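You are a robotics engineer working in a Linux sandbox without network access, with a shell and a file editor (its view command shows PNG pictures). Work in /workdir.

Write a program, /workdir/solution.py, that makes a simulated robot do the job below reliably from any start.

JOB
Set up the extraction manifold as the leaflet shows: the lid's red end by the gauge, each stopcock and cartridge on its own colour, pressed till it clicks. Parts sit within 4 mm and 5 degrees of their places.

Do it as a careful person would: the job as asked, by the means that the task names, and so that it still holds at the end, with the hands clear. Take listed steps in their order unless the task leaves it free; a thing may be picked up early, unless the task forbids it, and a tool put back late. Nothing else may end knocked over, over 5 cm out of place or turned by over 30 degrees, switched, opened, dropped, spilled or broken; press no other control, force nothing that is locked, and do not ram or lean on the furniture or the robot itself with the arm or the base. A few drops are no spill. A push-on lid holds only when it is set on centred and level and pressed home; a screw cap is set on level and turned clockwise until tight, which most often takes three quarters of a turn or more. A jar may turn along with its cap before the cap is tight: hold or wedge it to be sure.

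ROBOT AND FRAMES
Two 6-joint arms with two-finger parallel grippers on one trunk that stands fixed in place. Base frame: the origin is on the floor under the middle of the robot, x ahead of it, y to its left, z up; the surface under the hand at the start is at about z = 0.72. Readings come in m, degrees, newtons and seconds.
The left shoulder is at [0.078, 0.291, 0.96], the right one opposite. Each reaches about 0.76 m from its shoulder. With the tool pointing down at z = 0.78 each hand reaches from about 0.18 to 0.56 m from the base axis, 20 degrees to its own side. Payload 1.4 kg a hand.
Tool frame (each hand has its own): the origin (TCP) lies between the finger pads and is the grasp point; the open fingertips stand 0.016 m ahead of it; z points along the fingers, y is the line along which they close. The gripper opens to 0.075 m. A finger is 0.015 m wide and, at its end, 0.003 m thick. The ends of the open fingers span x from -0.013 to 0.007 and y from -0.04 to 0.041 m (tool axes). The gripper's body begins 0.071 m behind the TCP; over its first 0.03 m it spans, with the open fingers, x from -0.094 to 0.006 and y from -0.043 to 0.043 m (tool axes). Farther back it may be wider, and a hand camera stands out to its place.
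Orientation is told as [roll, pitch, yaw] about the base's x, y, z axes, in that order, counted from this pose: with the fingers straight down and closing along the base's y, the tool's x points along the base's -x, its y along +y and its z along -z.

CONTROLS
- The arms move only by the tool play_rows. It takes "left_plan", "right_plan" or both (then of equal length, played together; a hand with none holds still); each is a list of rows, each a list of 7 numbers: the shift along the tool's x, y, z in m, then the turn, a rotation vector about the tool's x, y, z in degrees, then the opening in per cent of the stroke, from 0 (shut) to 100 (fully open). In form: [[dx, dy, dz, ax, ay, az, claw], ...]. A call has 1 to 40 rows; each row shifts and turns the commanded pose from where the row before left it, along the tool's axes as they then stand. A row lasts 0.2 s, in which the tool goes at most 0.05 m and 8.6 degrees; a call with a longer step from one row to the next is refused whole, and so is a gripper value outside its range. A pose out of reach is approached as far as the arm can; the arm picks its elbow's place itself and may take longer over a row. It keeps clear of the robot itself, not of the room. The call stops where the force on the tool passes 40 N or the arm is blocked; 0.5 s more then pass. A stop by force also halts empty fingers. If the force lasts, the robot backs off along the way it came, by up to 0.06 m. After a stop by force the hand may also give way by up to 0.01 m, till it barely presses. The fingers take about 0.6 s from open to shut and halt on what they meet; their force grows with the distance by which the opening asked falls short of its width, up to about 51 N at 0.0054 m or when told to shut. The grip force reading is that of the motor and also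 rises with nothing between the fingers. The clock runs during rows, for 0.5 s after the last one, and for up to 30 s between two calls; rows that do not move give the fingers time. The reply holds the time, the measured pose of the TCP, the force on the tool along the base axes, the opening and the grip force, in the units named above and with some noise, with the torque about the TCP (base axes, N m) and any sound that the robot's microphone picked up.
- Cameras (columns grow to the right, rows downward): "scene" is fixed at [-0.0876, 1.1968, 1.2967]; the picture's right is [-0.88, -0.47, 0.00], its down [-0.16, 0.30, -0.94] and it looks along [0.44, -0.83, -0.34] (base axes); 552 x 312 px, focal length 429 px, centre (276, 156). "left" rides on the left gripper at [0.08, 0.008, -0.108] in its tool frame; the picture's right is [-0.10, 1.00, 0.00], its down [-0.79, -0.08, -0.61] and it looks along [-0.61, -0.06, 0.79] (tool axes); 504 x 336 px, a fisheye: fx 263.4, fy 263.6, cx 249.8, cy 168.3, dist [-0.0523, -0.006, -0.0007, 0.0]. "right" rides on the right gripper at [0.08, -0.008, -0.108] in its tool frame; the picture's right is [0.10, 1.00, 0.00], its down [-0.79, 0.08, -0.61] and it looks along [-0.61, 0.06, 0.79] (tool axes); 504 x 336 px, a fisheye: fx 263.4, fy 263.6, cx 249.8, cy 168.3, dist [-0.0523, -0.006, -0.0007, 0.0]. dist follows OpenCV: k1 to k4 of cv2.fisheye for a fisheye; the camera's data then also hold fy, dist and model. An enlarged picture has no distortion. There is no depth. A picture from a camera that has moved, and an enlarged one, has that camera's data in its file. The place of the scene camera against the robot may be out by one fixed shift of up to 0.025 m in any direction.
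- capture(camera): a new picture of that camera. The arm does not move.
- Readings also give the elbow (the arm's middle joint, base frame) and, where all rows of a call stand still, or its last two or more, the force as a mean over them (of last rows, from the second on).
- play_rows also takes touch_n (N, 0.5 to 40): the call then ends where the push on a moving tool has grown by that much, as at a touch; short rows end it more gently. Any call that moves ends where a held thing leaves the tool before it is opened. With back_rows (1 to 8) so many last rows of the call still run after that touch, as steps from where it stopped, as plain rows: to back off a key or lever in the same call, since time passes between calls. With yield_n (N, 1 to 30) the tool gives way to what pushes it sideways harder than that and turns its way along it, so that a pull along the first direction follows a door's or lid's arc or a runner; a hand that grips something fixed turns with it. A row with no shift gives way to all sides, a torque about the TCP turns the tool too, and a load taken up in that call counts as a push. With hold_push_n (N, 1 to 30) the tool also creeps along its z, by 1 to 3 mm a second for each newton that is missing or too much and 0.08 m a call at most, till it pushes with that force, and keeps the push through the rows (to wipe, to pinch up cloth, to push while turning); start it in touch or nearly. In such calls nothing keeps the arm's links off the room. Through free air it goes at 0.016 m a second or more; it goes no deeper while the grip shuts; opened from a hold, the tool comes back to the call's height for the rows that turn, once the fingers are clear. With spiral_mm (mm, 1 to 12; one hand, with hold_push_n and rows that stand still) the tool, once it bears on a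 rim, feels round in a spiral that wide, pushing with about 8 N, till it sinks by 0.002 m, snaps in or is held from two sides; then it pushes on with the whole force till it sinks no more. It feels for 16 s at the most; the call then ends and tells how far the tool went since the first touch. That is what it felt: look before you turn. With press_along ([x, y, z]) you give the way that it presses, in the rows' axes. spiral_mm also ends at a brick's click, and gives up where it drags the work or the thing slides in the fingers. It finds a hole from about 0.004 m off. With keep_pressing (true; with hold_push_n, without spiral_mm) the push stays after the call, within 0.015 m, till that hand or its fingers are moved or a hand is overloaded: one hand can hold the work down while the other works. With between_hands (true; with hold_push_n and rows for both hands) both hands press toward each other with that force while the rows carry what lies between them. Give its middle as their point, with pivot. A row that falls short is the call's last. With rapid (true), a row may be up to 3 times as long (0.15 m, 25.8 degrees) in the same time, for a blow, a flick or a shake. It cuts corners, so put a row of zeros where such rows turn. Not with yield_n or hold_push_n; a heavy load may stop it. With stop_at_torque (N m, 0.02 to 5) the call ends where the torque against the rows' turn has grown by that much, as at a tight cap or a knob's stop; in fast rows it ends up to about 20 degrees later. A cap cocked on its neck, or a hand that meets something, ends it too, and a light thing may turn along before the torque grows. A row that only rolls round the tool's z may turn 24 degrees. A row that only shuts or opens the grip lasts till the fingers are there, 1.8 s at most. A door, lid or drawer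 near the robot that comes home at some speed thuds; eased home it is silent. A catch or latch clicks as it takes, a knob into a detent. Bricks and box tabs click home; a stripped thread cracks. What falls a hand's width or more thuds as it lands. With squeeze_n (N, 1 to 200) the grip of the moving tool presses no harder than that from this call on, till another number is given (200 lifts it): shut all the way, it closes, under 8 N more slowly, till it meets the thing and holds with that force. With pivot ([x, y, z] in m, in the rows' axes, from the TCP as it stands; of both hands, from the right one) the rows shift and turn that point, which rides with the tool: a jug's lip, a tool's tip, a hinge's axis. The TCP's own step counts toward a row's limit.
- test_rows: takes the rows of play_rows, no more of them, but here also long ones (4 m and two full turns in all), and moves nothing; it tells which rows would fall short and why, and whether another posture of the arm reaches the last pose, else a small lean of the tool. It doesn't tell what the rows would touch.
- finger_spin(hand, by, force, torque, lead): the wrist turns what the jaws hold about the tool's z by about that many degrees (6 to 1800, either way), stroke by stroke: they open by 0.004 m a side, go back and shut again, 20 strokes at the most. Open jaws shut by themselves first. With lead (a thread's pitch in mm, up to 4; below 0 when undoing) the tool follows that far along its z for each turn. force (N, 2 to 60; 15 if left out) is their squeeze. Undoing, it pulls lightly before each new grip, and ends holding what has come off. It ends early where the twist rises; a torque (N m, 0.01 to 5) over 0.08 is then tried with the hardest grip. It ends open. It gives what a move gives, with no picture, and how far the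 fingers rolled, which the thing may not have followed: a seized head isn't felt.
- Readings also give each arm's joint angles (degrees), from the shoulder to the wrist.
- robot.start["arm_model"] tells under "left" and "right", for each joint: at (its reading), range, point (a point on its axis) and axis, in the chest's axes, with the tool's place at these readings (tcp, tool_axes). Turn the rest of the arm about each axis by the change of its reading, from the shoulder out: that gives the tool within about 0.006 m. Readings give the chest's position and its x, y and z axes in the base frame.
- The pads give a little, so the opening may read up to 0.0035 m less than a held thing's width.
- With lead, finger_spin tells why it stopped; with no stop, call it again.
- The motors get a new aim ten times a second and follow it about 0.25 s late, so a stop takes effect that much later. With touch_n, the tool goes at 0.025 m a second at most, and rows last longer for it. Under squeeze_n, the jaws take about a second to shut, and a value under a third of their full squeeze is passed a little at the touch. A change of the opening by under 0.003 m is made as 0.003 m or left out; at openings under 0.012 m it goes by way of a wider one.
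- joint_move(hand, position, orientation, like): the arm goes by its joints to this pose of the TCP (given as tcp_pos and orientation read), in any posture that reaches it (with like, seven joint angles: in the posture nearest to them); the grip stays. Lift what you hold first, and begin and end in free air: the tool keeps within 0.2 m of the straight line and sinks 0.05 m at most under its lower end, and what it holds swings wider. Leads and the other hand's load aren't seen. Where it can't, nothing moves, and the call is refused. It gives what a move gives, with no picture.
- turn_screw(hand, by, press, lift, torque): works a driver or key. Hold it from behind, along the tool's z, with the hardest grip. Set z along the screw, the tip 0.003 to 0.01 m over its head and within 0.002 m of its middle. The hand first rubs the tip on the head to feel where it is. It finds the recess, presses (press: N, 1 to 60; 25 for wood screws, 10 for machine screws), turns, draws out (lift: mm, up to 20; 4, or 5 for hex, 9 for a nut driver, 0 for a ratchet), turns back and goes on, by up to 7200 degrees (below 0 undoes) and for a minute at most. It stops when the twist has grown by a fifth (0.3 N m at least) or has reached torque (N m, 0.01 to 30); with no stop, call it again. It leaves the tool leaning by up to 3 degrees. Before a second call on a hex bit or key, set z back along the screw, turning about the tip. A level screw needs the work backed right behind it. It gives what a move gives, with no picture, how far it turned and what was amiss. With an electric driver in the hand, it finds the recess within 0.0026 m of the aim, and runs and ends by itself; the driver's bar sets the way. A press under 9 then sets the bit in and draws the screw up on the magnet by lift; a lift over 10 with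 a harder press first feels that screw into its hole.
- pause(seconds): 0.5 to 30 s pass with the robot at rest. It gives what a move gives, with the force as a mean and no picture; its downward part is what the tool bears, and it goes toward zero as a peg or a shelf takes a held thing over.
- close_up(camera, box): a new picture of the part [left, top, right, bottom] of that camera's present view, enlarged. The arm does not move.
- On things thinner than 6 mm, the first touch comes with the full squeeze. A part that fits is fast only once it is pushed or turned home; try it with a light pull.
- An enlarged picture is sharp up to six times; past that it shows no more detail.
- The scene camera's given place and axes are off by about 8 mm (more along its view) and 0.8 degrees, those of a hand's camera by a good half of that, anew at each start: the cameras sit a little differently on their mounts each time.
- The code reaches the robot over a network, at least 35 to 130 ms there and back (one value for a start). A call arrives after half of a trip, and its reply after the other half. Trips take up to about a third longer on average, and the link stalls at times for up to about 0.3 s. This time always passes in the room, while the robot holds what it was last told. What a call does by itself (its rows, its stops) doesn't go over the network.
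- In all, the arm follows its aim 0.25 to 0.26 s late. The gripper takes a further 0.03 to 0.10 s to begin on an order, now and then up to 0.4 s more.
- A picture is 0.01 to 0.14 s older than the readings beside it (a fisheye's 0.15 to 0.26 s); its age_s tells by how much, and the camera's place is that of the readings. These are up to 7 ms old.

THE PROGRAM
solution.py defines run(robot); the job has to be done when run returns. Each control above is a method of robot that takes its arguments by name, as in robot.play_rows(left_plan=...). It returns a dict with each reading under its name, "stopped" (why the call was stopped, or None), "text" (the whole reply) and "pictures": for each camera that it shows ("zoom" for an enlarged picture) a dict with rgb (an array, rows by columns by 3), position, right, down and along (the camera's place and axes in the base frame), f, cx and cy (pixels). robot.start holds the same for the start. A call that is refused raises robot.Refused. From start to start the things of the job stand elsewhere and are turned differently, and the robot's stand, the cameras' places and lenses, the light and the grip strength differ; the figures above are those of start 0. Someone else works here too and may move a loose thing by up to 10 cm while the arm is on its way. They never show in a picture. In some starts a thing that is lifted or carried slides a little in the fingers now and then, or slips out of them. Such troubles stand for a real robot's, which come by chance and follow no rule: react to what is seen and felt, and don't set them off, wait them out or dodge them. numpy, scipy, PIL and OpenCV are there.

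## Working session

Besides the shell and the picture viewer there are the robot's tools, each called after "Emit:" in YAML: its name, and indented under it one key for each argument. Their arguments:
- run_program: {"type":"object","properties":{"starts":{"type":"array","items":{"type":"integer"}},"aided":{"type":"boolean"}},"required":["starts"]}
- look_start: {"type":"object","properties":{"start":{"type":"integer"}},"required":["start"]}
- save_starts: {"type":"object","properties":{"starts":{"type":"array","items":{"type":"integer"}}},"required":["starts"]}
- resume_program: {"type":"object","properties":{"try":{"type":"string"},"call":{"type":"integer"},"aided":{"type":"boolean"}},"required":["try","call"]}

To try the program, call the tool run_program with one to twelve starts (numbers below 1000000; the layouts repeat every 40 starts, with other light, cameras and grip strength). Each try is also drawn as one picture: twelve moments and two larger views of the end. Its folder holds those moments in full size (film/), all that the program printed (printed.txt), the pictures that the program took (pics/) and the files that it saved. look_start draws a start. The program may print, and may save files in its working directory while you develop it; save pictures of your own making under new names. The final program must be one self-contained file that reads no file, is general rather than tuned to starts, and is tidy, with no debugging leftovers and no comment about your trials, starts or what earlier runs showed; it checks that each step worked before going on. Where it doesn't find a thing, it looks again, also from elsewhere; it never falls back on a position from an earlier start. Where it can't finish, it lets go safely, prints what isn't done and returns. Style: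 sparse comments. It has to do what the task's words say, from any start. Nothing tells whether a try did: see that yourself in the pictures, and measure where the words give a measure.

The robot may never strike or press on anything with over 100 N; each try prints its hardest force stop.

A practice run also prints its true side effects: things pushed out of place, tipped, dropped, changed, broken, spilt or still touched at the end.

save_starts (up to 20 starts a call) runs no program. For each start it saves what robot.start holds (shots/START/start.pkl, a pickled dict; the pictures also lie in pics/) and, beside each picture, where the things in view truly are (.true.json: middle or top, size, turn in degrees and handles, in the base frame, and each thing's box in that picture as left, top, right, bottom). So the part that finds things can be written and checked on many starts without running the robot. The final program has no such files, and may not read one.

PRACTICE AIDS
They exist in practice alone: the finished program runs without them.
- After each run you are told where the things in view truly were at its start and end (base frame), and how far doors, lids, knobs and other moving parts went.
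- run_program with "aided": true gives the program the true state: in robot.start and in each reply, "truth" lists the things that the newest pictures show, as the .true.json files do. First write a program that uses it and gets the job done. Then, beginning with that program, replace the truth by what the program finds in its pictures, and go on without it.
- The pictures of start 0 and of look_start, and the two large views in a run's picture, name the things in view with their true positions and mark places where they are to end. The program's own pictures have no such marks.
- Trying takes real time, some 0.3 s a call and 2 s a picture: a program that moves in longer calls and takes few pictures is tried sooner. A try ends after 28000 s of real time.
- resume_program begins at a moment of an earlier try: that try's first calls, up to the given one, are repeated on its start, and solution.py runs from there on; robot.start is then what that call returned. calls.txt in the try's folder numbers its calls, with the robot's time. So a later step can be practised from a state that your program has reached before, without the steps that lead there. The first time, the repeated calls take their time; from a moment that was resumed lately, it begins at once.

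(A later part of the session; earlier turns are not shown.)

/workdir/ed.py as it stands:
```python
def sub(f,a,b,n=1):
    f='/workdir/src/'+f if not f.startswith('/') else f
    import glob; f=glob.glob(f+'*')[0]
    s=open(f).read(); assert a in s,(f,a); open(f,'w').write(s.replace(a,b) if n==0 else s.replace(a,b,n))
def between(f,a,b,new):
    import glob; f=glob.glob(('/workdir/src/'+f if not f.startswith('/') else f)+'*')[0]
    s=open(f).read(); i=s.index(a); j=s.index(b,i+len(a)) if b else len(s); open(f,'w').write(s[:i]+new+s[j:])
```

```bash
cd /workdir; ls; ls src exp runs | tail -80; cat build.py; cat exp/w.py
```

```text
build.py
cache
dev.py
e1.py
e130.py
e131.py
e132.py
e133.py
e134.py
e135.py
e136.py
e137.py
e2.py
e3.py
e4.py
e5.py
e6.py
ed.py
exp
lay.py
lg.sh
m1.txt
m2.txt
mock.py
mont.py
mv.py
old
pics
plan.py
runs
scatter.py
shots
sm.py
solution.py
src
src_022
src_023
src_028
src_030
src_031
start0
t100.py
t101.py
t102.py
t103.py
t104.py
t105.py
t106.py
t107.py
t108.py
t109.py
t110.py
t111.py
t112.py
t113.py
t114.py
t115.py
t116.py
t117.py
t118.py
t120.py
t121.py
t122.py
t123.py
t124.py
t125.py
t126.py
t127.py
t128.py
t129.py
t130.py
t131.py
t132.py
t133.py
t44.py
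t45.py
t46.py
t47.py
t50.py
t51.py
t52.py
t53.py
t54.py
t55.py
t56.py
t57.py
t58.py
t59.py
t60.py
t61.py
t62.py
t63.py
t64.py
t65.py
t70.py
t71.py
t72.py
t73.py
t74.py
t75.py
t76.py
t80.py
t81.py
t82.py
t83.py
t84.py
t85.py
t90.py
t91.py
t92.py
t93.py
t94.py
t95.py
t96.py
t97.py
t98.py
t99.py
v
023_start23
023_start24
023_start25
023_start26
023_start27
023_start28
023_start29
023_start30
023_start31
024_start108
024_start109
024_start148
024_start28
024_start68
024_start69
025_start22
026_start21
026_start22
026_start28
027_start188
027_start189
027_start228
027_start229
027_start61
027_start62
028_start101
028_start102
028_start268
028_start269
028_start32
028_start33
028_start34
028_start35
028_start36
028_start37
028_start38
028_start39
030_start119
030_start309
030_start40
030_start41
030_start42
030_start43
030_start44
030_start47
030_start50
030_start51
030_start76
030_start79
031_start159
031_start52
031_start53
031_start54
031_start55
031_start56
031_start57
031_start58
031_start85
031_start86
031_start88
031_start89
032_start89
033_start88

src:
10_base.py
20_arm.py
30_view.py
35_shapes.py
36_models.py
40_fit.py
50_find.py
60_space.py
62_grips.py
64_routes.py
70_bench.py
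72_eyes.py
75_hands.py
80_job.py
90_dev.py
import sys,glob,re
files=sorted(glob.glob('/workdir/src/[0-8]*.py'))
src='\n\n'.join(open(f).read().rstrip('\n')+'\n' for f in files)
if sys.argv[1]=='final':
    src=re.sub(r'(?m)^\s*note(_\w+)?\(.*\)\n','',src)
else:
    src+='\n\n'+open('/workdir/src/90_dev.py').read()+'\n\n'+open(f'/workdir/exp/{sys.argv[1]}.py').read()
compile(src,'solution.py','exec'); open('/workdir/solution.py','w').write(src); print(len(src.splitlines()),'lines')
whole_run = run
plain_move = Job.move


def capped_move(job, thing, shoves, limit):
    DEV['limit'] = min(DEV['t'] + (520 if thing.kind in SIGNS else 380), 2500)
    try:
        return plain_move(job, thing, shoves, limit)
    except TimeoutError:
        print("CAP", thing, round(DEV['t']))
        note("CAP", thing)
        if DEV['t'] > 2500 or thing.kind in SIGNS:
            raise
        DEV['limit'] = DEV['t'] + 100
        job.let_go()
        return True
    finally:
        DEV['limit'] = 2600


Job.move = capped_move


def run(robot):
    def steps(job):
        for kind in STEPS:
            try:
                job.place([t for t in job.members(kind) if not t.fast and (kind != "cartridge" or job.the("stopcock", t.colour).fast)])
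            except Failed as e:
                print("FAILED", e)
                if kind in SIGNS:
                    break
            if kind in PARTS and not job.lid_is_home():
                print("FAILED lid not level")
        job.park()
        print("DONE", round(DEV['t']))
    dev_run(robot, steps)
```

```bash
cd /workdir; cat e137.py; wc -l src/*
```

```text
from ed import *
sub('72','''    def sight(self, arm, helper, thing, station):''','''    def show_handle(self, arm):
        """Holds a stopcock up to the other hand's camera, to see how it is turned in the fingers."""
        thing, side = arm.held, SIDES[arm.side]
        x, y, azimuth, elevation, roll = np.array(list(product(
            (0.38, 0.46), (0, 0.12), np.array([70, 100, 130]) * DEG, np.array([20, 45]) * DEG, np.arange(0, 360, 15) * DEG))).T
        R = turn(2, -side * azimuth) @ turn(1, -elevation) @ turn(0, roll) @ turn(2, math.pi / 2)
        q, slack = reachable(arm, pose(R, np.c_[x, side * y, 0 * x + TABLE + 0.25]) @ arm.grasp)
        q = q[(slack > 3 * DEG) & (self.space(thing).clearance(*arm_spheres(arm, q, arm.gap, load_of(arm)), 0.04) > 0.03)]
        if not len(q):
            return
        with suppress(Barred):
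            self.travel(arm, q[span(q, arm.q).argmin()])
            if self.watch([arm.other], thing.centre, lambda way: -unit(way) @ thing.pose[:3, 1] - 2 * norm(way)):
                prior = spread_matrix(0.005, (0.04, 0.04, 0.3), thing.pose[:3, :3])
                found = pinpoint([thing], prior, [self.zoom(arm.other, thing.corners, 0.015)], [])
                note_fit("show", [thing], [found], [])
                if trusted(found):
                    arm.hold(thing, thing.pose @ flat(0, 0, 0, spin_between(thing.pose, found.thing.pose)))

    def sight(self, arm, helper, thing, station):''')
between('72','''            spin = flat(0, 0, 0, spin_between(thing.pose, fits[0].thing.pose))''','''        if helper:
            helper.correct''','''            spin = spin_between(thing.pose, fits[0].thing.pose) if thing.kind in LYING else 0
            arm.hold(thing, fits[0].thing.pose @ flat(0, 0, 0, -spin))
''')
sub('75','''            planned = station.local
''','')
sub('75','''            if span(arm.q, hover()) < 0.025 and (station.free_turn or abs(spin_between(planned, station.local)) < 4 * DEG):''','''            if span(arm.q, hover()) < 0.025:''')
sub('80','''leg.cost + 6
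''','''leg.cost + 6
            if thing.kind == "stopcock" and leg.station is goals[0]:
                self.show_handle(leg.arm)
''')
   212 src/10_base.py
   304 src/20_arm.py
   220 src/30_view.py
   147 src/35_shapes.py
    50 src/36_models.py
   257 src/40_fit.py
   178 src/50_find.py
   176 src/60_space.py
   180 src/62_grips.py
   200 src/64_routes.py
   147 src/70_bench.py
   350 src/72_eyes.py
   397 src/75_hands.py
   197 src/80_job.py
   152 src/90_dev.py
  3167 total
```

```bash
cd /workdir; cat src/80_job.py; cat src/72_eyes.py
```

```text
# ---------------------------------------------------------------- the job

STEPS = ("carrier", "vial", "lid", "stopcock", "cartridge")
FLOOR = 0.009


class Job(Hands):
    def need(self, kind, colour=UNKNOWN):
        """The thing as it is known; one that hasn't been seen yet counts as lost."""
        if not self.the(kind, colour):
            self.things.append(Thing(kind, flat(0.45, 0, TABLE, 0), colour, lost=True))
        return self.the(kind, colour)

    def found(self, kind):
        if self.need(kind).lost:
            self.search(self.the(kind))
        return self.the(kind)

    def take_stock(self):
        self.survey()
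        for kind in SIGNS:
            try:
                self.found(kind)
            except (Failed, self.robot.Refused):
                self.things.remove(self.the(kind))

    def vacant(self, stations, thing):
        return [s for s in stations if all(norm(t.at() - s.pose[:3, 3]) > 0.012 for t in self.others(thing) if t.kind in LYING)]

    def port(self, colour):
        return Station(self.the("lid"), flat(row(0.035)[colour], 0, 0.023, 0), 0.009, 1)

    def socket(self, stopcock):
        return Station(stopcock, flat(0, 0, 0.032, 0), 0.009)

    def stops(self, thing):
        """Handy places to set the thing down for a new grip: its rack's holes, its port, or across the tank's rim."""
        rack = self.the(thing.kind + " rack")
        if thing.kind == "lid":
            return [Station(self.the("tank"), flat(x, 0, 0.118, yaw * DEG), 0, 0.5)
                    for x in (-0.05, 0, 0.05) for yaw in range(0, 360, 15) if 25 < yaw % 180 < 155]
        holes = [Station(rack, flat(x, 0, SEAT[thing.kind], 0), SUNK[thing.kind], 1) for x in row(0.04) if rack and not rack.lost]
        return self.vacant(holes, thing) + ([self.port(thing.colour)] if thing.kind == "stopcock" else [])

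    def spots(self, thing):
        return self.stops(thing) + free_spots(thing, self.space(thing), 36)

    def refuges(self, thing, cost=0.0):
        """Where to leave a thing that can't go to its goal; if need be from just above the bench, at worst on its end."""
        spots = [replace(s, cost=s.cost + cost) for s in self.spots(thing)]
        lying = [s for s in spots if not s.upright]
        return (spots + [Station(None, shifted(s.pose, 0.007 * EZ), 0, s.cost + 10, drop=0.007) for s in lying]
                + [Station(None, pose(None, s.pose[:3, 3]), 0, cost + 30) for s in lying])

    def plan(self, thing, goals, whim, limit):
        legs = []
        for relays in self.stops, self.spots:
            if not legs or legs[0].cost > 10 + whim:
                legs += filter(None, [route(thing, goals, lambda: relays(thing), self.arms, self.space(thing), whim, limit)])
        if not legs:
            raise Stuck(f"the {thing} can't be reached")
        return legs[-1]

    def holder(self, thing):
        return next((arm for arm in self.arms if arm.held is thing), None)

    def carry(self, thing, goals, mishaps, whim, limit):
        """One leg of the thing's way. After a mishap with the thing in hand, it is tried again or set down in turn."""
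        aims, cost = goals if mishaps % 2 else [], 10
        if not self.holder(thing):
            leg = self.pick(thing, lambda: self.plan(thing, goals, whim, limit))
            aims, cost = goals if leg.station in goals else [leg.station], leg.cost + 6
            if thing.kind == "stopcock" and leg.station is goals[0]:
                self.show_handle(leg.arm)
        self.put(self.holder(thing), aims + self.refuges(thing, cost))

    def catch_up(self, thing, goals):
        """Finds the thing again, and whatever else has to be known to move it."""
        for host in [t for t in self.things if t.lost and t.kind in SIGNS and t is not thing]:
            with suppress(Stuck):
                self.search(host)
            for t in self.stack(host):
                t.lost = False
        if thing.lost:
            sockets = [self.socket(t) for t in self.others(thing) if t.kind == "stopcock" and t.upright and thing.kind in PARTS]
            self.search(thing, goals + self.stops(thing) + sockets)

    def move(self, thing, shoves, limit):
        """Takes the thing to its place, in as many legs as it takes; tells whether it got there.

        Where all its grips cost more than the limit it is shoved first, so many times at most."""
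        note("==", thing, shoves, limit)
        goals, mishaps, troubled, stuck = self.goals(thing), 0, False, False
        for count in range(10 + 2 * shoves):
            try:
                if troubled:
                    self.recover()
                troubled = False
                self.catch_up(thing, goals)
                if any(goal.holds(thing) for goal in goals):
                    thing.fast |= thing.kind in WEIGHT
                    note_checkpoint(self, thing)
                    return True
                if stuck:
                    self.shove(self.best_shove(thing))
                    shoves, stuck = shoves - 1, False
                else:
                    if thing.kind == "stopcock" and count > 1:
                        goals[-1].cost *= 0.6
                    self.carry(thing, goals, mishaps, 0.6 * max(mishaps, count - 3), limit)
            except Stuck as trouble:
                note("STUCK", trouble)
                if stuck or not shoves or thing.lost:
                    break
                stuck = True
            except (Failed, self.robot.Refused) as trouble:
                note("TROUBLE", trouble, thing.centre)
                mishaps, troubled, stuck = mishaps + 1, True, False
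                for arm in self.arms:
                    arm.upsets = arm.upsets[-7:] + [arm.tool]
        self.let_go()
        return any(goal.holds(thing) for goal in goals)

    def let_go(self):
        """Sets down whatever is still held; at worst right where it is."""
        for last in False, False, True:
            with suppress(Failed, self.robot.Refused):
                self.recover()
                for arm in self.arms:
                    if arm.held and last:
                        thing, arm.held = arm.held, None
                        arm.rise(TABLE + 0.002 - thing.corners[:, 2].min())
                        thing.lost, arm.weight = True, 0.0
                        self.recover()
                    elif arm.held:
                        self.put(arm, self.refuges(arm.held))

    # -- the leaflet's steps

    def goals(self, thing):
        if thing.kind == "carrier":
            return [Station(self.found("tank"), flat(0, 0, FLOOR + drop, yaw), 0.118 - FLOOR - drop, 100 * drop, drop=drop)
                    for drop in (0, 0.01, 0.02, 0.03) for yaw in (0, math.pi)]
        if thing.kind == "vial":
            return self.vacant([Station(self.the("carrier"), flat(x, 0, 0.004, 0), 0.063) for x in row(0.035)], thing)[:2]
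        if thing.kind == "lid":
            return [Station(self.the("tank"), flat(0, 0, LID_SEAT, 0), 0.009)]
        if thing.kind == "stopcock":
            port = replace(self.port(thing.colour), cost=0, clicks=True)
            return [replace(port, free_turn=False), replace(port, cost=12)]
        return [replace(self.socket(self.the("stopcock", thing.colour)), clicks=True)]

    def members(self, kind):
        if kind == "vial":
            self.found("vial rack")
            return [t for t in self.things if t.kind == "vial"]
        return [self.need(kind, colour) for colour in (range(6) if kind in PARTS else [UNKNOWN])]

    def place(self, things):
        """Brings all these things to their places, the easy ones first."""
        for shoves, daring in (0, 1), (0, 1), (4, 1.3), (3, 99):
            things = [t for t in things if not self.move(t, shoves, daring * (5 if t.kind in LYING else 2.2))]
        if things:
            raise Failed("not in place: " + ", ".join(map(str, things)))

    def lid_is_home(self):
        lid = self.the("lid")
        for _ in range(3):
            with suppress(Failed, self.robot.Refused):
                self.recover()
                self.catch_up(lid, [])
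                self.secure_lid(lid)
                return True
        self.seat_lid(lid)
        lid.lost = False
        return False

    def park(self):
        self.let_go()
        for arm in self.arms:
            with suppress(Failed, self.robot.Refused):
                self.travel(arm, RETREATS[1], STROKE)


def run(robot):
    job, steps, home = Job(robot), list(STEPS), True
    try:
        job.take_stock()
        while steps:
            job.place(job.members(steps[0]))
            if steps.pop(0) in PARTS:
                home = job.lid_is_home()
        print("The manifold is set up." if home else "All parts are on, but the lid is not seen to lie level in the tank.")
    except (Failed, robot.Refused) as trouble:
        print(f"Stopped ({trouble}). Steps not done: {', '.join(steps)}.")
    finally:
        job.park()
# ---------------------------------------------------------------- moving the arms, and looking again

GOOD = {"tank": 0.24, "carrier": 0.42, "lid": 0.42, "vial": 0.31, "stopcock": 0.28, "cartridge": 0.34,
        "vial rack": 0.3, "stopcock rack": 0.3, "cartridge rack": 0.3}
LOOKOUTS = np.array([(x, y, TABLE) for x in (0.35, 0.57) for y in (-0.46, -0.22, 0.02, 0.26, 0.5)])
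RETREATS = PARKED + np.outer((75, 50, 25, 0), (DEG, 0, 0, 0, 0, 0))


class Barred(Failed):
    """No way was found for the arm, and it has not moved."""


class Missing(Failed):
    def __init__(self, thing):
        super().__init__(f"the {thing} is not where it was")
        thing.lost = True


def resting(thing):
    """How well the pose of a thing at rest is known, as seen from a hand."""
    spin = 0.3 if thing.kind == "stopcock" else 0.01
    if thing.kind not in LYING:
        return spread_matrix((0.004, 0.004, 0.003), (0.007, 0.007, 0.02))
    if thing.upright:
        return spread_matrix((0.004, 0.004, 0.003), (0.025, 0.025, spin))
    return spread_matrix((0.003, 0.006, 0.006), (0.2, 0.015, spin), frame_along(thing.axis, EZ))


def in_hand(arm):
    """A held thing lies midway between the pads, and may have slid or swung along them."""
    if arm.held.kind in LYING:
        prior = spread_matrix((0.003, 0.0006, 0.003), (0.02, 0.08, 0.02), arm.tool[:3, :3])
    else:
        prior = spread_matrix((0.003, 0.001, 0.003), (0.06, 0.08, 0.02), arm.held.pose[:3, :3])
    if arm.held.kind == "stopcock":
        spin = np.outer(*[np.r_[0, 0, 0, arm.held.axis]] * 2)
        prior = (np.eye(6) - spin) @ prior @ (np.eye(6) - spin) + spin / 0.2 ** 2
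    lever = np.eye(6)
    lever[:3, 3:] = -skew(apply(arm.tool, PADS) - arm.held.centre)
    return lever.T @ prior @ lever


def wedged(carrier, tank, end):
    """The carrier with one end down in the tank and the other on its rim."""
    return Thing(carrier.kind, tank.pose @ pose(turn(1, -end * 27 * DEG), (end * 0.016, 0, 0.064)))


def lookalikes(thing):
    """What a fit may take this for: a lying part turned about, a long thing shifted by some of its holes."""
    if thing.kind not in LYING:
        return [replace(thing, pose=thing.pose @ flat(0.035 * holes, 0, 0, 0)) for holes in (-3, -2, -1, 1, 2, 3)]
    return [] if thing.upright else [replace(thing, pose=turned(thing.pose, math.pi * EZ, thing.at(LYING[thing.kind][0])))]


def trusted(found):
    return found.quality > GOOD[found.thing.kind] + 3 / (found.count + 10)


def miscoloured(found, others):
    """Whether a part of another colour suits the pictures much better."""
    def worth(colour):
        guess = replace(found.thing, colour=colour)
        return sum(o.scores().sum() for view in found.views for o in outlines_of([guess], view, others, 0.002))

    return found.thing.kind in PARTS and found.quality < 0.7 and max(map(worth, range(6))) > 1.4 * worth(found.thing.colour)


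def fit_pair(groups, priors, views, others, anchor):
    """Fits two groups of things in the views of one or both hands; the anchor group ties the cameras together."""
    def place(k, seen_in):
        found = pinpoint(groups[k], priors[k], seen_in, others + groups[1 - k])
        if trusted(found):
            groups[k] = [t.moved(found.thing.pose @ inv(groups[k][0].pose)) for t in groups[k]]

    groups, views = list(groups), list(views)
    place(anchor, views[-1:])
    if len(views) > 1:
        seen = locate(groups[anchor], spread_matrix(0.004, 0.01), views[:1], others + groups[1 - anchor])
        views[0] = views[0].moved(inv(seen.change))
    place(1 - anchor, views)
    return fit_all(groups, priors + [LOOSE, FIXED][-len(views):], views, others, 0.002)


class Eyes(Bench):
    def go(self, arm, goal, gap=None):
        around = self.space(arm.held, arm=arm), max(arm.gap, gap or 0), load_of(arm)
        hubs = RETREATS[around[0].clearance(*arm_spheres(arm, RETREATS, *around[1:]), 0.03) > 0.025]
        for stops in [arm.q, goal], *([arm.q, hub, goal] for hub in hubs):
            legs = [clear_path(arm, a, b, *around) for a, b in zip(stops, stops[1:])]
            if all(legs):
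                break
        else:
            raise Barred("no free way for the arm")
        path = [arm.q]
        for q in sum(legs, []):
            if span(path[-1], q) > 0:
                path += arm.joint_path(q, path[-1], 0.8 if arm.weight else 1.1) + [q]
        note("travel", arm.side, len(path), goal / DEG)
        aims, before = arm.aims_for(path[1:] + [goal] * 2), arm.motor
        rows = arm.rows(aims[:len(aims) // 2])
        if gap and not arm.held:
            arm.set_gap(gap)
        if play({arm: rows + arm.rows(aims[len(aims) // 2:])}):
            raise Failed("the arm was stopped on its way")
        if span(arm.q, goal) > 0.06 and abs(arm.stray).max() < 2.2 * DEG:
            raise Failed("the arm fell short")
        if abs(arm.stray).max() > 2.2 * DEG:
            arm.anchor()
            arm.follow([goal], False)
        else:
            arm.learn(before)
        note("arrived", (arm.q - goal) / DEG)

    def travel(self, arm, goal, gap=None):
        """Takes the arm through free air to these joint angles; the other arm makes way."""
        other = arm.other
        sweep = arm_spheres(arm, np.linspace(arm.q, goal, 12), max(arm.gap, gap or 0), load_of(arm))
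        clear = (q for q in [other.q, *RETREATS] if Space(arm_solids(other, q)).clearance(*sweep, 0.04).min() > 0.028)
        aside = next(clear, PARKED)
        if span(other.q, aside) > 0.03:
            self.go(other, aside)
        self.go(arm, goal, gap)

    def withdraw(self, arm):
        """Lifts the hand straight up till it is clear of everything."""
        heights = np.arange(0, 0.15, 0.01)
        q, slack = reachable(arm, shifted(arm.tool, heights[:, None] * EZ))
        spheres = arm_spheres(arm, q, arm.gap, load_of(arm))
        tight = (self.space(arm.held).clearance(*spheres) < 0.008) | (headroom(*spheres) < 0.04)
        if tight[0]:
            arm.rise(heights[tight & (slack > -3 * DEG)].max(initial=0) + 0.01)

    def watch(self, arms, point, worth):
        """Takes one of these hands to the worthiest place from which its camera sees the point."""
        choices = []
        for arm in arms:
            other, camera = arm.other, arm.tool @ arm.mount
            q, eyes = vantages(arm, point)
            if unit(apply(inv(camera), point)) @ (0, -0.3, 0.95) > 0.95:
                q, eyes = np.r_[q, [arm.q]], np.r_[eyes, [camera[:3, 3]]]
            score = worth(eyes - point) - 0.3 * span(q, arm.q) + 0.15 * (span(q, arm.q) == 0)
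            centres, radii = arm_spheres(other, other.q[None], other.gap)
            for spot in point + np.outer((0, 0.012), EZ):
                score -= 0.7 * (self.space(other.held).solids.cast(spot, unit(eyes - spot))[0] < norm(eyes - spot))
            order = np.argsort(-score)
            order = order[in_sight(eyes[order], point, centres[0], radii + 0.003)][:600]
            score[order] -= 0.4 * ~in_sight(eyes[order], point + 0.012 * EZ, centres[0], radii + 0.001)
            order = order[np.argsort(-score[order])][:300]
            if len(order):
                spheres = arm_spheres(arm, q[order], arm.gap if arm.held else STROKE, load_of(arm))
                room = self.space(arm.held, arm=arm).clearance(*spheres, 0.04)
                choices += [(score[k], arm, q[k]) for k in order[(room > 0.03) & (headroom(*spheres) > 0.12)][:48:8]]
        for score, arm, q in sorted(choices, key=lambda choice: -choice[0]):
            note("watch", arm.side, score)
            with suppress(Barred):
                if span(q, arm.q) > 0:
                    (self.go if arm.other.held else self.travel)(arm, q, STROKE)
                return arm
        return None

    # -- measuring

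    def forget_corrections(self):
        for arm in self.arms:
            arm.correct(-arm.bias)

    def adopt(self, thing, place, arms):
        """Takes over a measured pose. A small shift is put down to the arms; returns their correction."""
        shift = replace(thing, pose=place).centre - thing.centre
        excess = shift * (1, 1, 0) * max(1 - 0.004 / (norm(shift[:2]) + 1e-9), 0)
        self.relocate(thing, shifted(place, -shift))
        self.relocate(thing.root, shifted(thing.root.pose, excess))
        for arm in arms:
            arm.correct(excess - shift)
        return pose(None, excess - shift)

    def spot(self, arm, thing, earlier=()):
        """Checks a resting thing's pose from where the hand is, and that of a rack that it lies close to."""
        views = [*earlier, self.zoom(arm, thing.corners, 0.015)]
        found = pinpoint([thing], resting(thing), views, self.others(thing))
        if found.quality < 0.65:
            guesses, margin = (lookalikes(thing), 0) if thing.kind in LYING else (lookalikes(found.thing), 0.12)
            rivals = [pinpoint([guess], resting(guess), views, self.others(thing)) for guess in guesses]
            found = best([rival for rival in rivals if rival.quality > found.quality + margin]) or found
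        note_fit("spot", [thing], [found], self.others(thing))
        if not trusted(found) or miscoloured(found, self.others(thing)):
            raise Missing(thing)
        view = views[-1].moved(self.adopt(thing, found.thing.pose, [arm]))
        for rack in (t for t in self.hemming(thing, 0.015) if t.kind != "tank"):
            found = locate([rack], resting(rack), [view], self.others(rack))
            note_fit("rack", [rack], [found], self.others(rack))
            if found.quality > 0.5:
                self.relocate(rack, found.thing.pose)
        if not thing.upright and not earlier:
            self.spot_neighbours(arm, thing)
        return view

    def spot_neighbours(self, arm, thing):
        """Takes note of parts that have come to lie beside this one."""
        overhead = Overhead([self.picture(arm)], (thing.centre[:2] - 0.08, thing.centre[:2] + 0.08))
        for colour in range(6):
            loose = {t.kind: t for t in self.things if t.colour == colour and t is not thing and not t.fast}
            others = self.others(*loose.values())
            for found in find_lying(loose, colour, overhead, others) if loose else ():
                part = loose[found.thing.kind]
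                note_fit("beside", [part], [found], others)
                if found.quality > 0.55 and all(norm(t.centre - found.thing.centre) > 0.005 for t in self.others()):
                    note("MOVED", part)
                    part.pose, part.host, part.depth, part.lost = found.thing.pose, None, 0.0, False

    def spot_lid(self, arm, lid):
        """Finds how the loose lid lies on the tank: level, or with either side dropped in."""
        views, others = [self.zoom(arm, lid.corners, 0.015)], self.others(lid)
        level = flat(*lid.at()[:2], lid.host.at(0.1135)[2], yaw_of(lid.pose))
        prior = spread_matrix((0.005, 0.005, 0.005), (0.025, 0.025, 0.015), level[:3, :3])
        found = best([locate([replace(lid, pose=level @ pose(turn(0, roll * DEG)))], prior, views, others) for roll in (0, -5, 5)])
        note_fit("lid", [lid], [found], others)
        if not trusted(found):
            raise Missing(lid)
        self.relocate(lid, found.thing.pose)

    def check_hold(self, arm):
        thing = arm.held
        found = locate([thing], in_hand(arm), [self.zoom(arm, thing.corners, 0.01)], self.others(thing))
        note_fit("hold", [thing], [found], self.others(thing))
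        if trusted(found):
            arm.hold(thing, found.thing.pose)

    def show_handle(self, arm):
        """Holds a stopcock up to the other hand's camera, to see how it is turned in the fingers."""
        thing, side = arm.held, SIDES[arm.side]
        x, y, azimuth, elevation, roll = np.array(list(product(
            (0.38, 0.46), (0, 0.12), np.array([70, 100, 130]) * DEG, np.array([20, 45]) * DEG, np.arange(0, 360, 15) * DEG))).T
        R = turn(2, -side * azimuth) @ turn(1, -elevation) @ turn(0, roll) @ turn(2, math.pi / 2)
        q, slack = reachable(arm, pose(R, np.c_[x, side * y, 0 * x + TABLE + 0.25]) @ arm.grasp)
        q = q[(slack > 3 * DEG) & (self.space(thing).clearance(*arm_spheres(arm, q, arm.gap, load_of(arm)), 0.04) > 0.03)]
        if not len(q):
            return
        with suppress(Barred):
            self.travel(arm, q[span(q, arm.q).argmin()])
            if self.watch([arm.other], thing.centre, lambda way: -unit(way) @ thing.pose[:3, 1] - 2 * norm(way)):
                prior = spread_matrix(0.005, (0.04, 0.04, 0.3), thing.pose[:3, :3])
                found = pinpoint([thing], prior, [self.zoom(arm.other, thing.corners, 0.015)], [])
                note_fit("show", [thing], [found], [])
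                if trusted(found):
                    arm.hold(thing, thing.pose @ flat(0, 0, 0, spin_between(thing.pose, found.thing.pose)))

    def sight(self, arm, helper, thing, station):
        """Measures a thing and its station's host in the same pictures, and returns the thing's pose if it was seen."""
        host, points = station.host, np.r_[thing.corners, [station.mouth]]
        groups = [[thing], [host.host, host] if host.kind == "stopcock" else [host]]
        host, others = groups[1][0], self.others(*groups[0], *groups[1])
        priors = [in_hand(arm) if arm.held else resting(thing), resting(host)]
        views = [self.zoom(a, points, 0.015) for a in (helper, arm) if a]
        tries = []
        for anchor in [0] if host.kind == "tank" else [1, 0]:
            if not tries or any(len(s) > 40 and s.mean() < 0.4 for found in tries[0] for s in found.scores):
                tries.append(fit_pair(groups, priors, views, others, anchor))
        fits = max(tries, key=lambda pair: pair[0].quality + pair[1].quality)
        note_fit("sight", [thing, host], fits, others, groups[1][1:])
        if fits[1].quality < 0.7 * GOOD[host.kind] and (host.kind != "tank" or fits[1].count > 60):
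            raise Missing(host)
        if trusted(fits[0]) and arm.held:
            spin = spin_between(thing.pose, fits[0].thing.pose) if thing.kind in LYING else 0
            arm.hold(thing, fits[0].thing.pose @ flat(0, 0, 0, -spin))
        if helper:
            helper.correct(apply(fits[0].views[0].pose @ inv(views[0].pose), station.mouth) - station.mouth)
        correction = self.adopt(host, fits[1].thing.pose, [a for a in (helper, arm) if a]) if trusted(fits[1]) else np.eye(4)
        return correction @ fits[0].thing.pose if trusted(fits[0]) else None

    # -- searching

    def search(self, thing, holes=()):
        """Looks for a lost thing: where it last was, then all over the bench. A stack is told by its top."""
        stack = self.stack(thing)
        for t in stack:
            t.lost = False
        thing = max([thing] + [t for t in stack if t.kind in SIGNS and t.fast], key=lambda t: t.centre[2])
        thing.lost, last = True, thing.centre * (1, 1, 0) + TABLE * EZ
        arms = [arm for arm in self.arms if not arm.weight]
        for arm in (arm for arm in self.arms if arm.weight):
            with suppress(Barred):
                self.travel(arm, RETREATS[1])
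        for point in [last, *sorted(LOOKOUTS, key=lambda p: norm(p - last))]:
            views = []
            for angle in np.array([0, 120, 240]) * DEG:
                aside = heading(angle + math.atan2(point[1], point[0]))
                arm = self.watch(arms, point + 0.05 * aside + 0.05 * EZ, lambda way: -6 * norm(way - 0.1 * aside - 0.26 * EZ))
                if arm:
                    views.append(self.picture(arm))
            found = views and self.recognise(thing, holes, views, point)
            note_search(thing, found, views, self.others(thing))
            if found and found.quality > GOOD[thing.kind] + 0.05:
                if thing.kind in SIGNS and thing.fast:
                    root = thing.root
                    self.relocate(root, rested(root.moved(found.thing.pose @ inv(thing.pose))))
                else:
                    self.relocate(thing, found.thing.pose)
                    thing.host, thing.depth = found.thing.host, found.thing.depth
                thing.lost = False
                self.count_vials()
                self.fence()
                return
        raise Stuck(f"the {thing} is nowhere to be seen")

    def recognise(self, thing, holes, views, point):
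        """The best fit of a lost thing to views of the bench round this point."""
        def overhead(floor=TABLE):
            half = 0.25 if thing.kind in SIGNS or thing.host else 0.18
            return Overhead(views, (point[:2] - half, point[:2] + half), floor)

        def big(one, floor=TABLE):
            beside = [t for t in self.others(*self.stack(one.root)) if t.kind in SIGNS and one.kind not in WEIGHT]
            found = find_big(one.kind, overhead(floor), beside)
            if found and one.kind not in ("lid", "tank") and found.thing.pose[:3, 0] @ one.pose[:3, 0] < 0:
                found.thing.pose = found.thing.pose @ flat(0, 0, 0, math.pi)
            return found

        def near(kind):
            return [t for t in others if t.kind == kind and norm((t.centre - point)[:2]) < 0.22]

        others, fits = self.others(*self.stack(thing)), []
        if thing.kind in WEIGHT and not thing.fast:
            inside = [0.009] * (thing.kind == "carrier")
            floors = [TABLE] + [tank.at(height)[2] for tank in near("tank") for height in [0.114] + inside]
            guesses = [found.thing for floor in floors for found in [big(thing, floor)] if found]
            guesses += [wedged(thing, tank, end) for tank in near("tank") for end in (-1, 1) if inside]
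            fits = [self.lodged(guess, views) for guess in guesses]
        elif thing.kind in SIGNS:
            fits = [big(thing, thing.at()[2] if thing.fast else TABLE)]
        else:
            rack = thing.host and "rack" in thing.host.kind and big(thing.host)
            if rack and trusted(rack):
                self.relocate(thing.host, rack.thing.pose)
            for floor, least in [(TABLE, 0)] + [(lid.at(0.015)[2], 0.55) for lid in near("lid")]:
                fits += [f for f in find_lying([thing.kind], thing.colour, overhead(floor), others) if f.quality > least]
        for hole in (h for h in holes if thing.kind in LYING and norm((h.mouth - point)[:2]) < 0.2):
            guess = Thing(thing.kind, hole.seat, thing.colour, hole.host, hole.depth + hole.drop)
            fits.append(pinpoint([guess], resting(guess), views, others))
        return best([f for f in fits if f and all(norm(t.centre - f.thing.centre) > 0.01 for t in others)])

    def lodged(self, guess, views):
        """A carrier or lid may rest aslant on something, and in or on the tank."""
        loose = spread_matrix((0.008, 0.008, 0.01), (0.12, 0.06, 0.04), guess.pose[:3, :3])
        found, aslant, tank = fit([guess], resting(guess), views, [], 0.002), locate([guess], loose, views, []), self.the("tank")
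        found = aslant if aslant.quality > found.quality + 0.08 else found
        x, y, z = apply(inv(tank.pose), found.thing.at())
        if abs(x) < 0.12 and abs(y) < 0.05:
            found.thing.host, found.thing.depth = tank, max(EXTENT["tank"][2] - z, 0)
        return found
```

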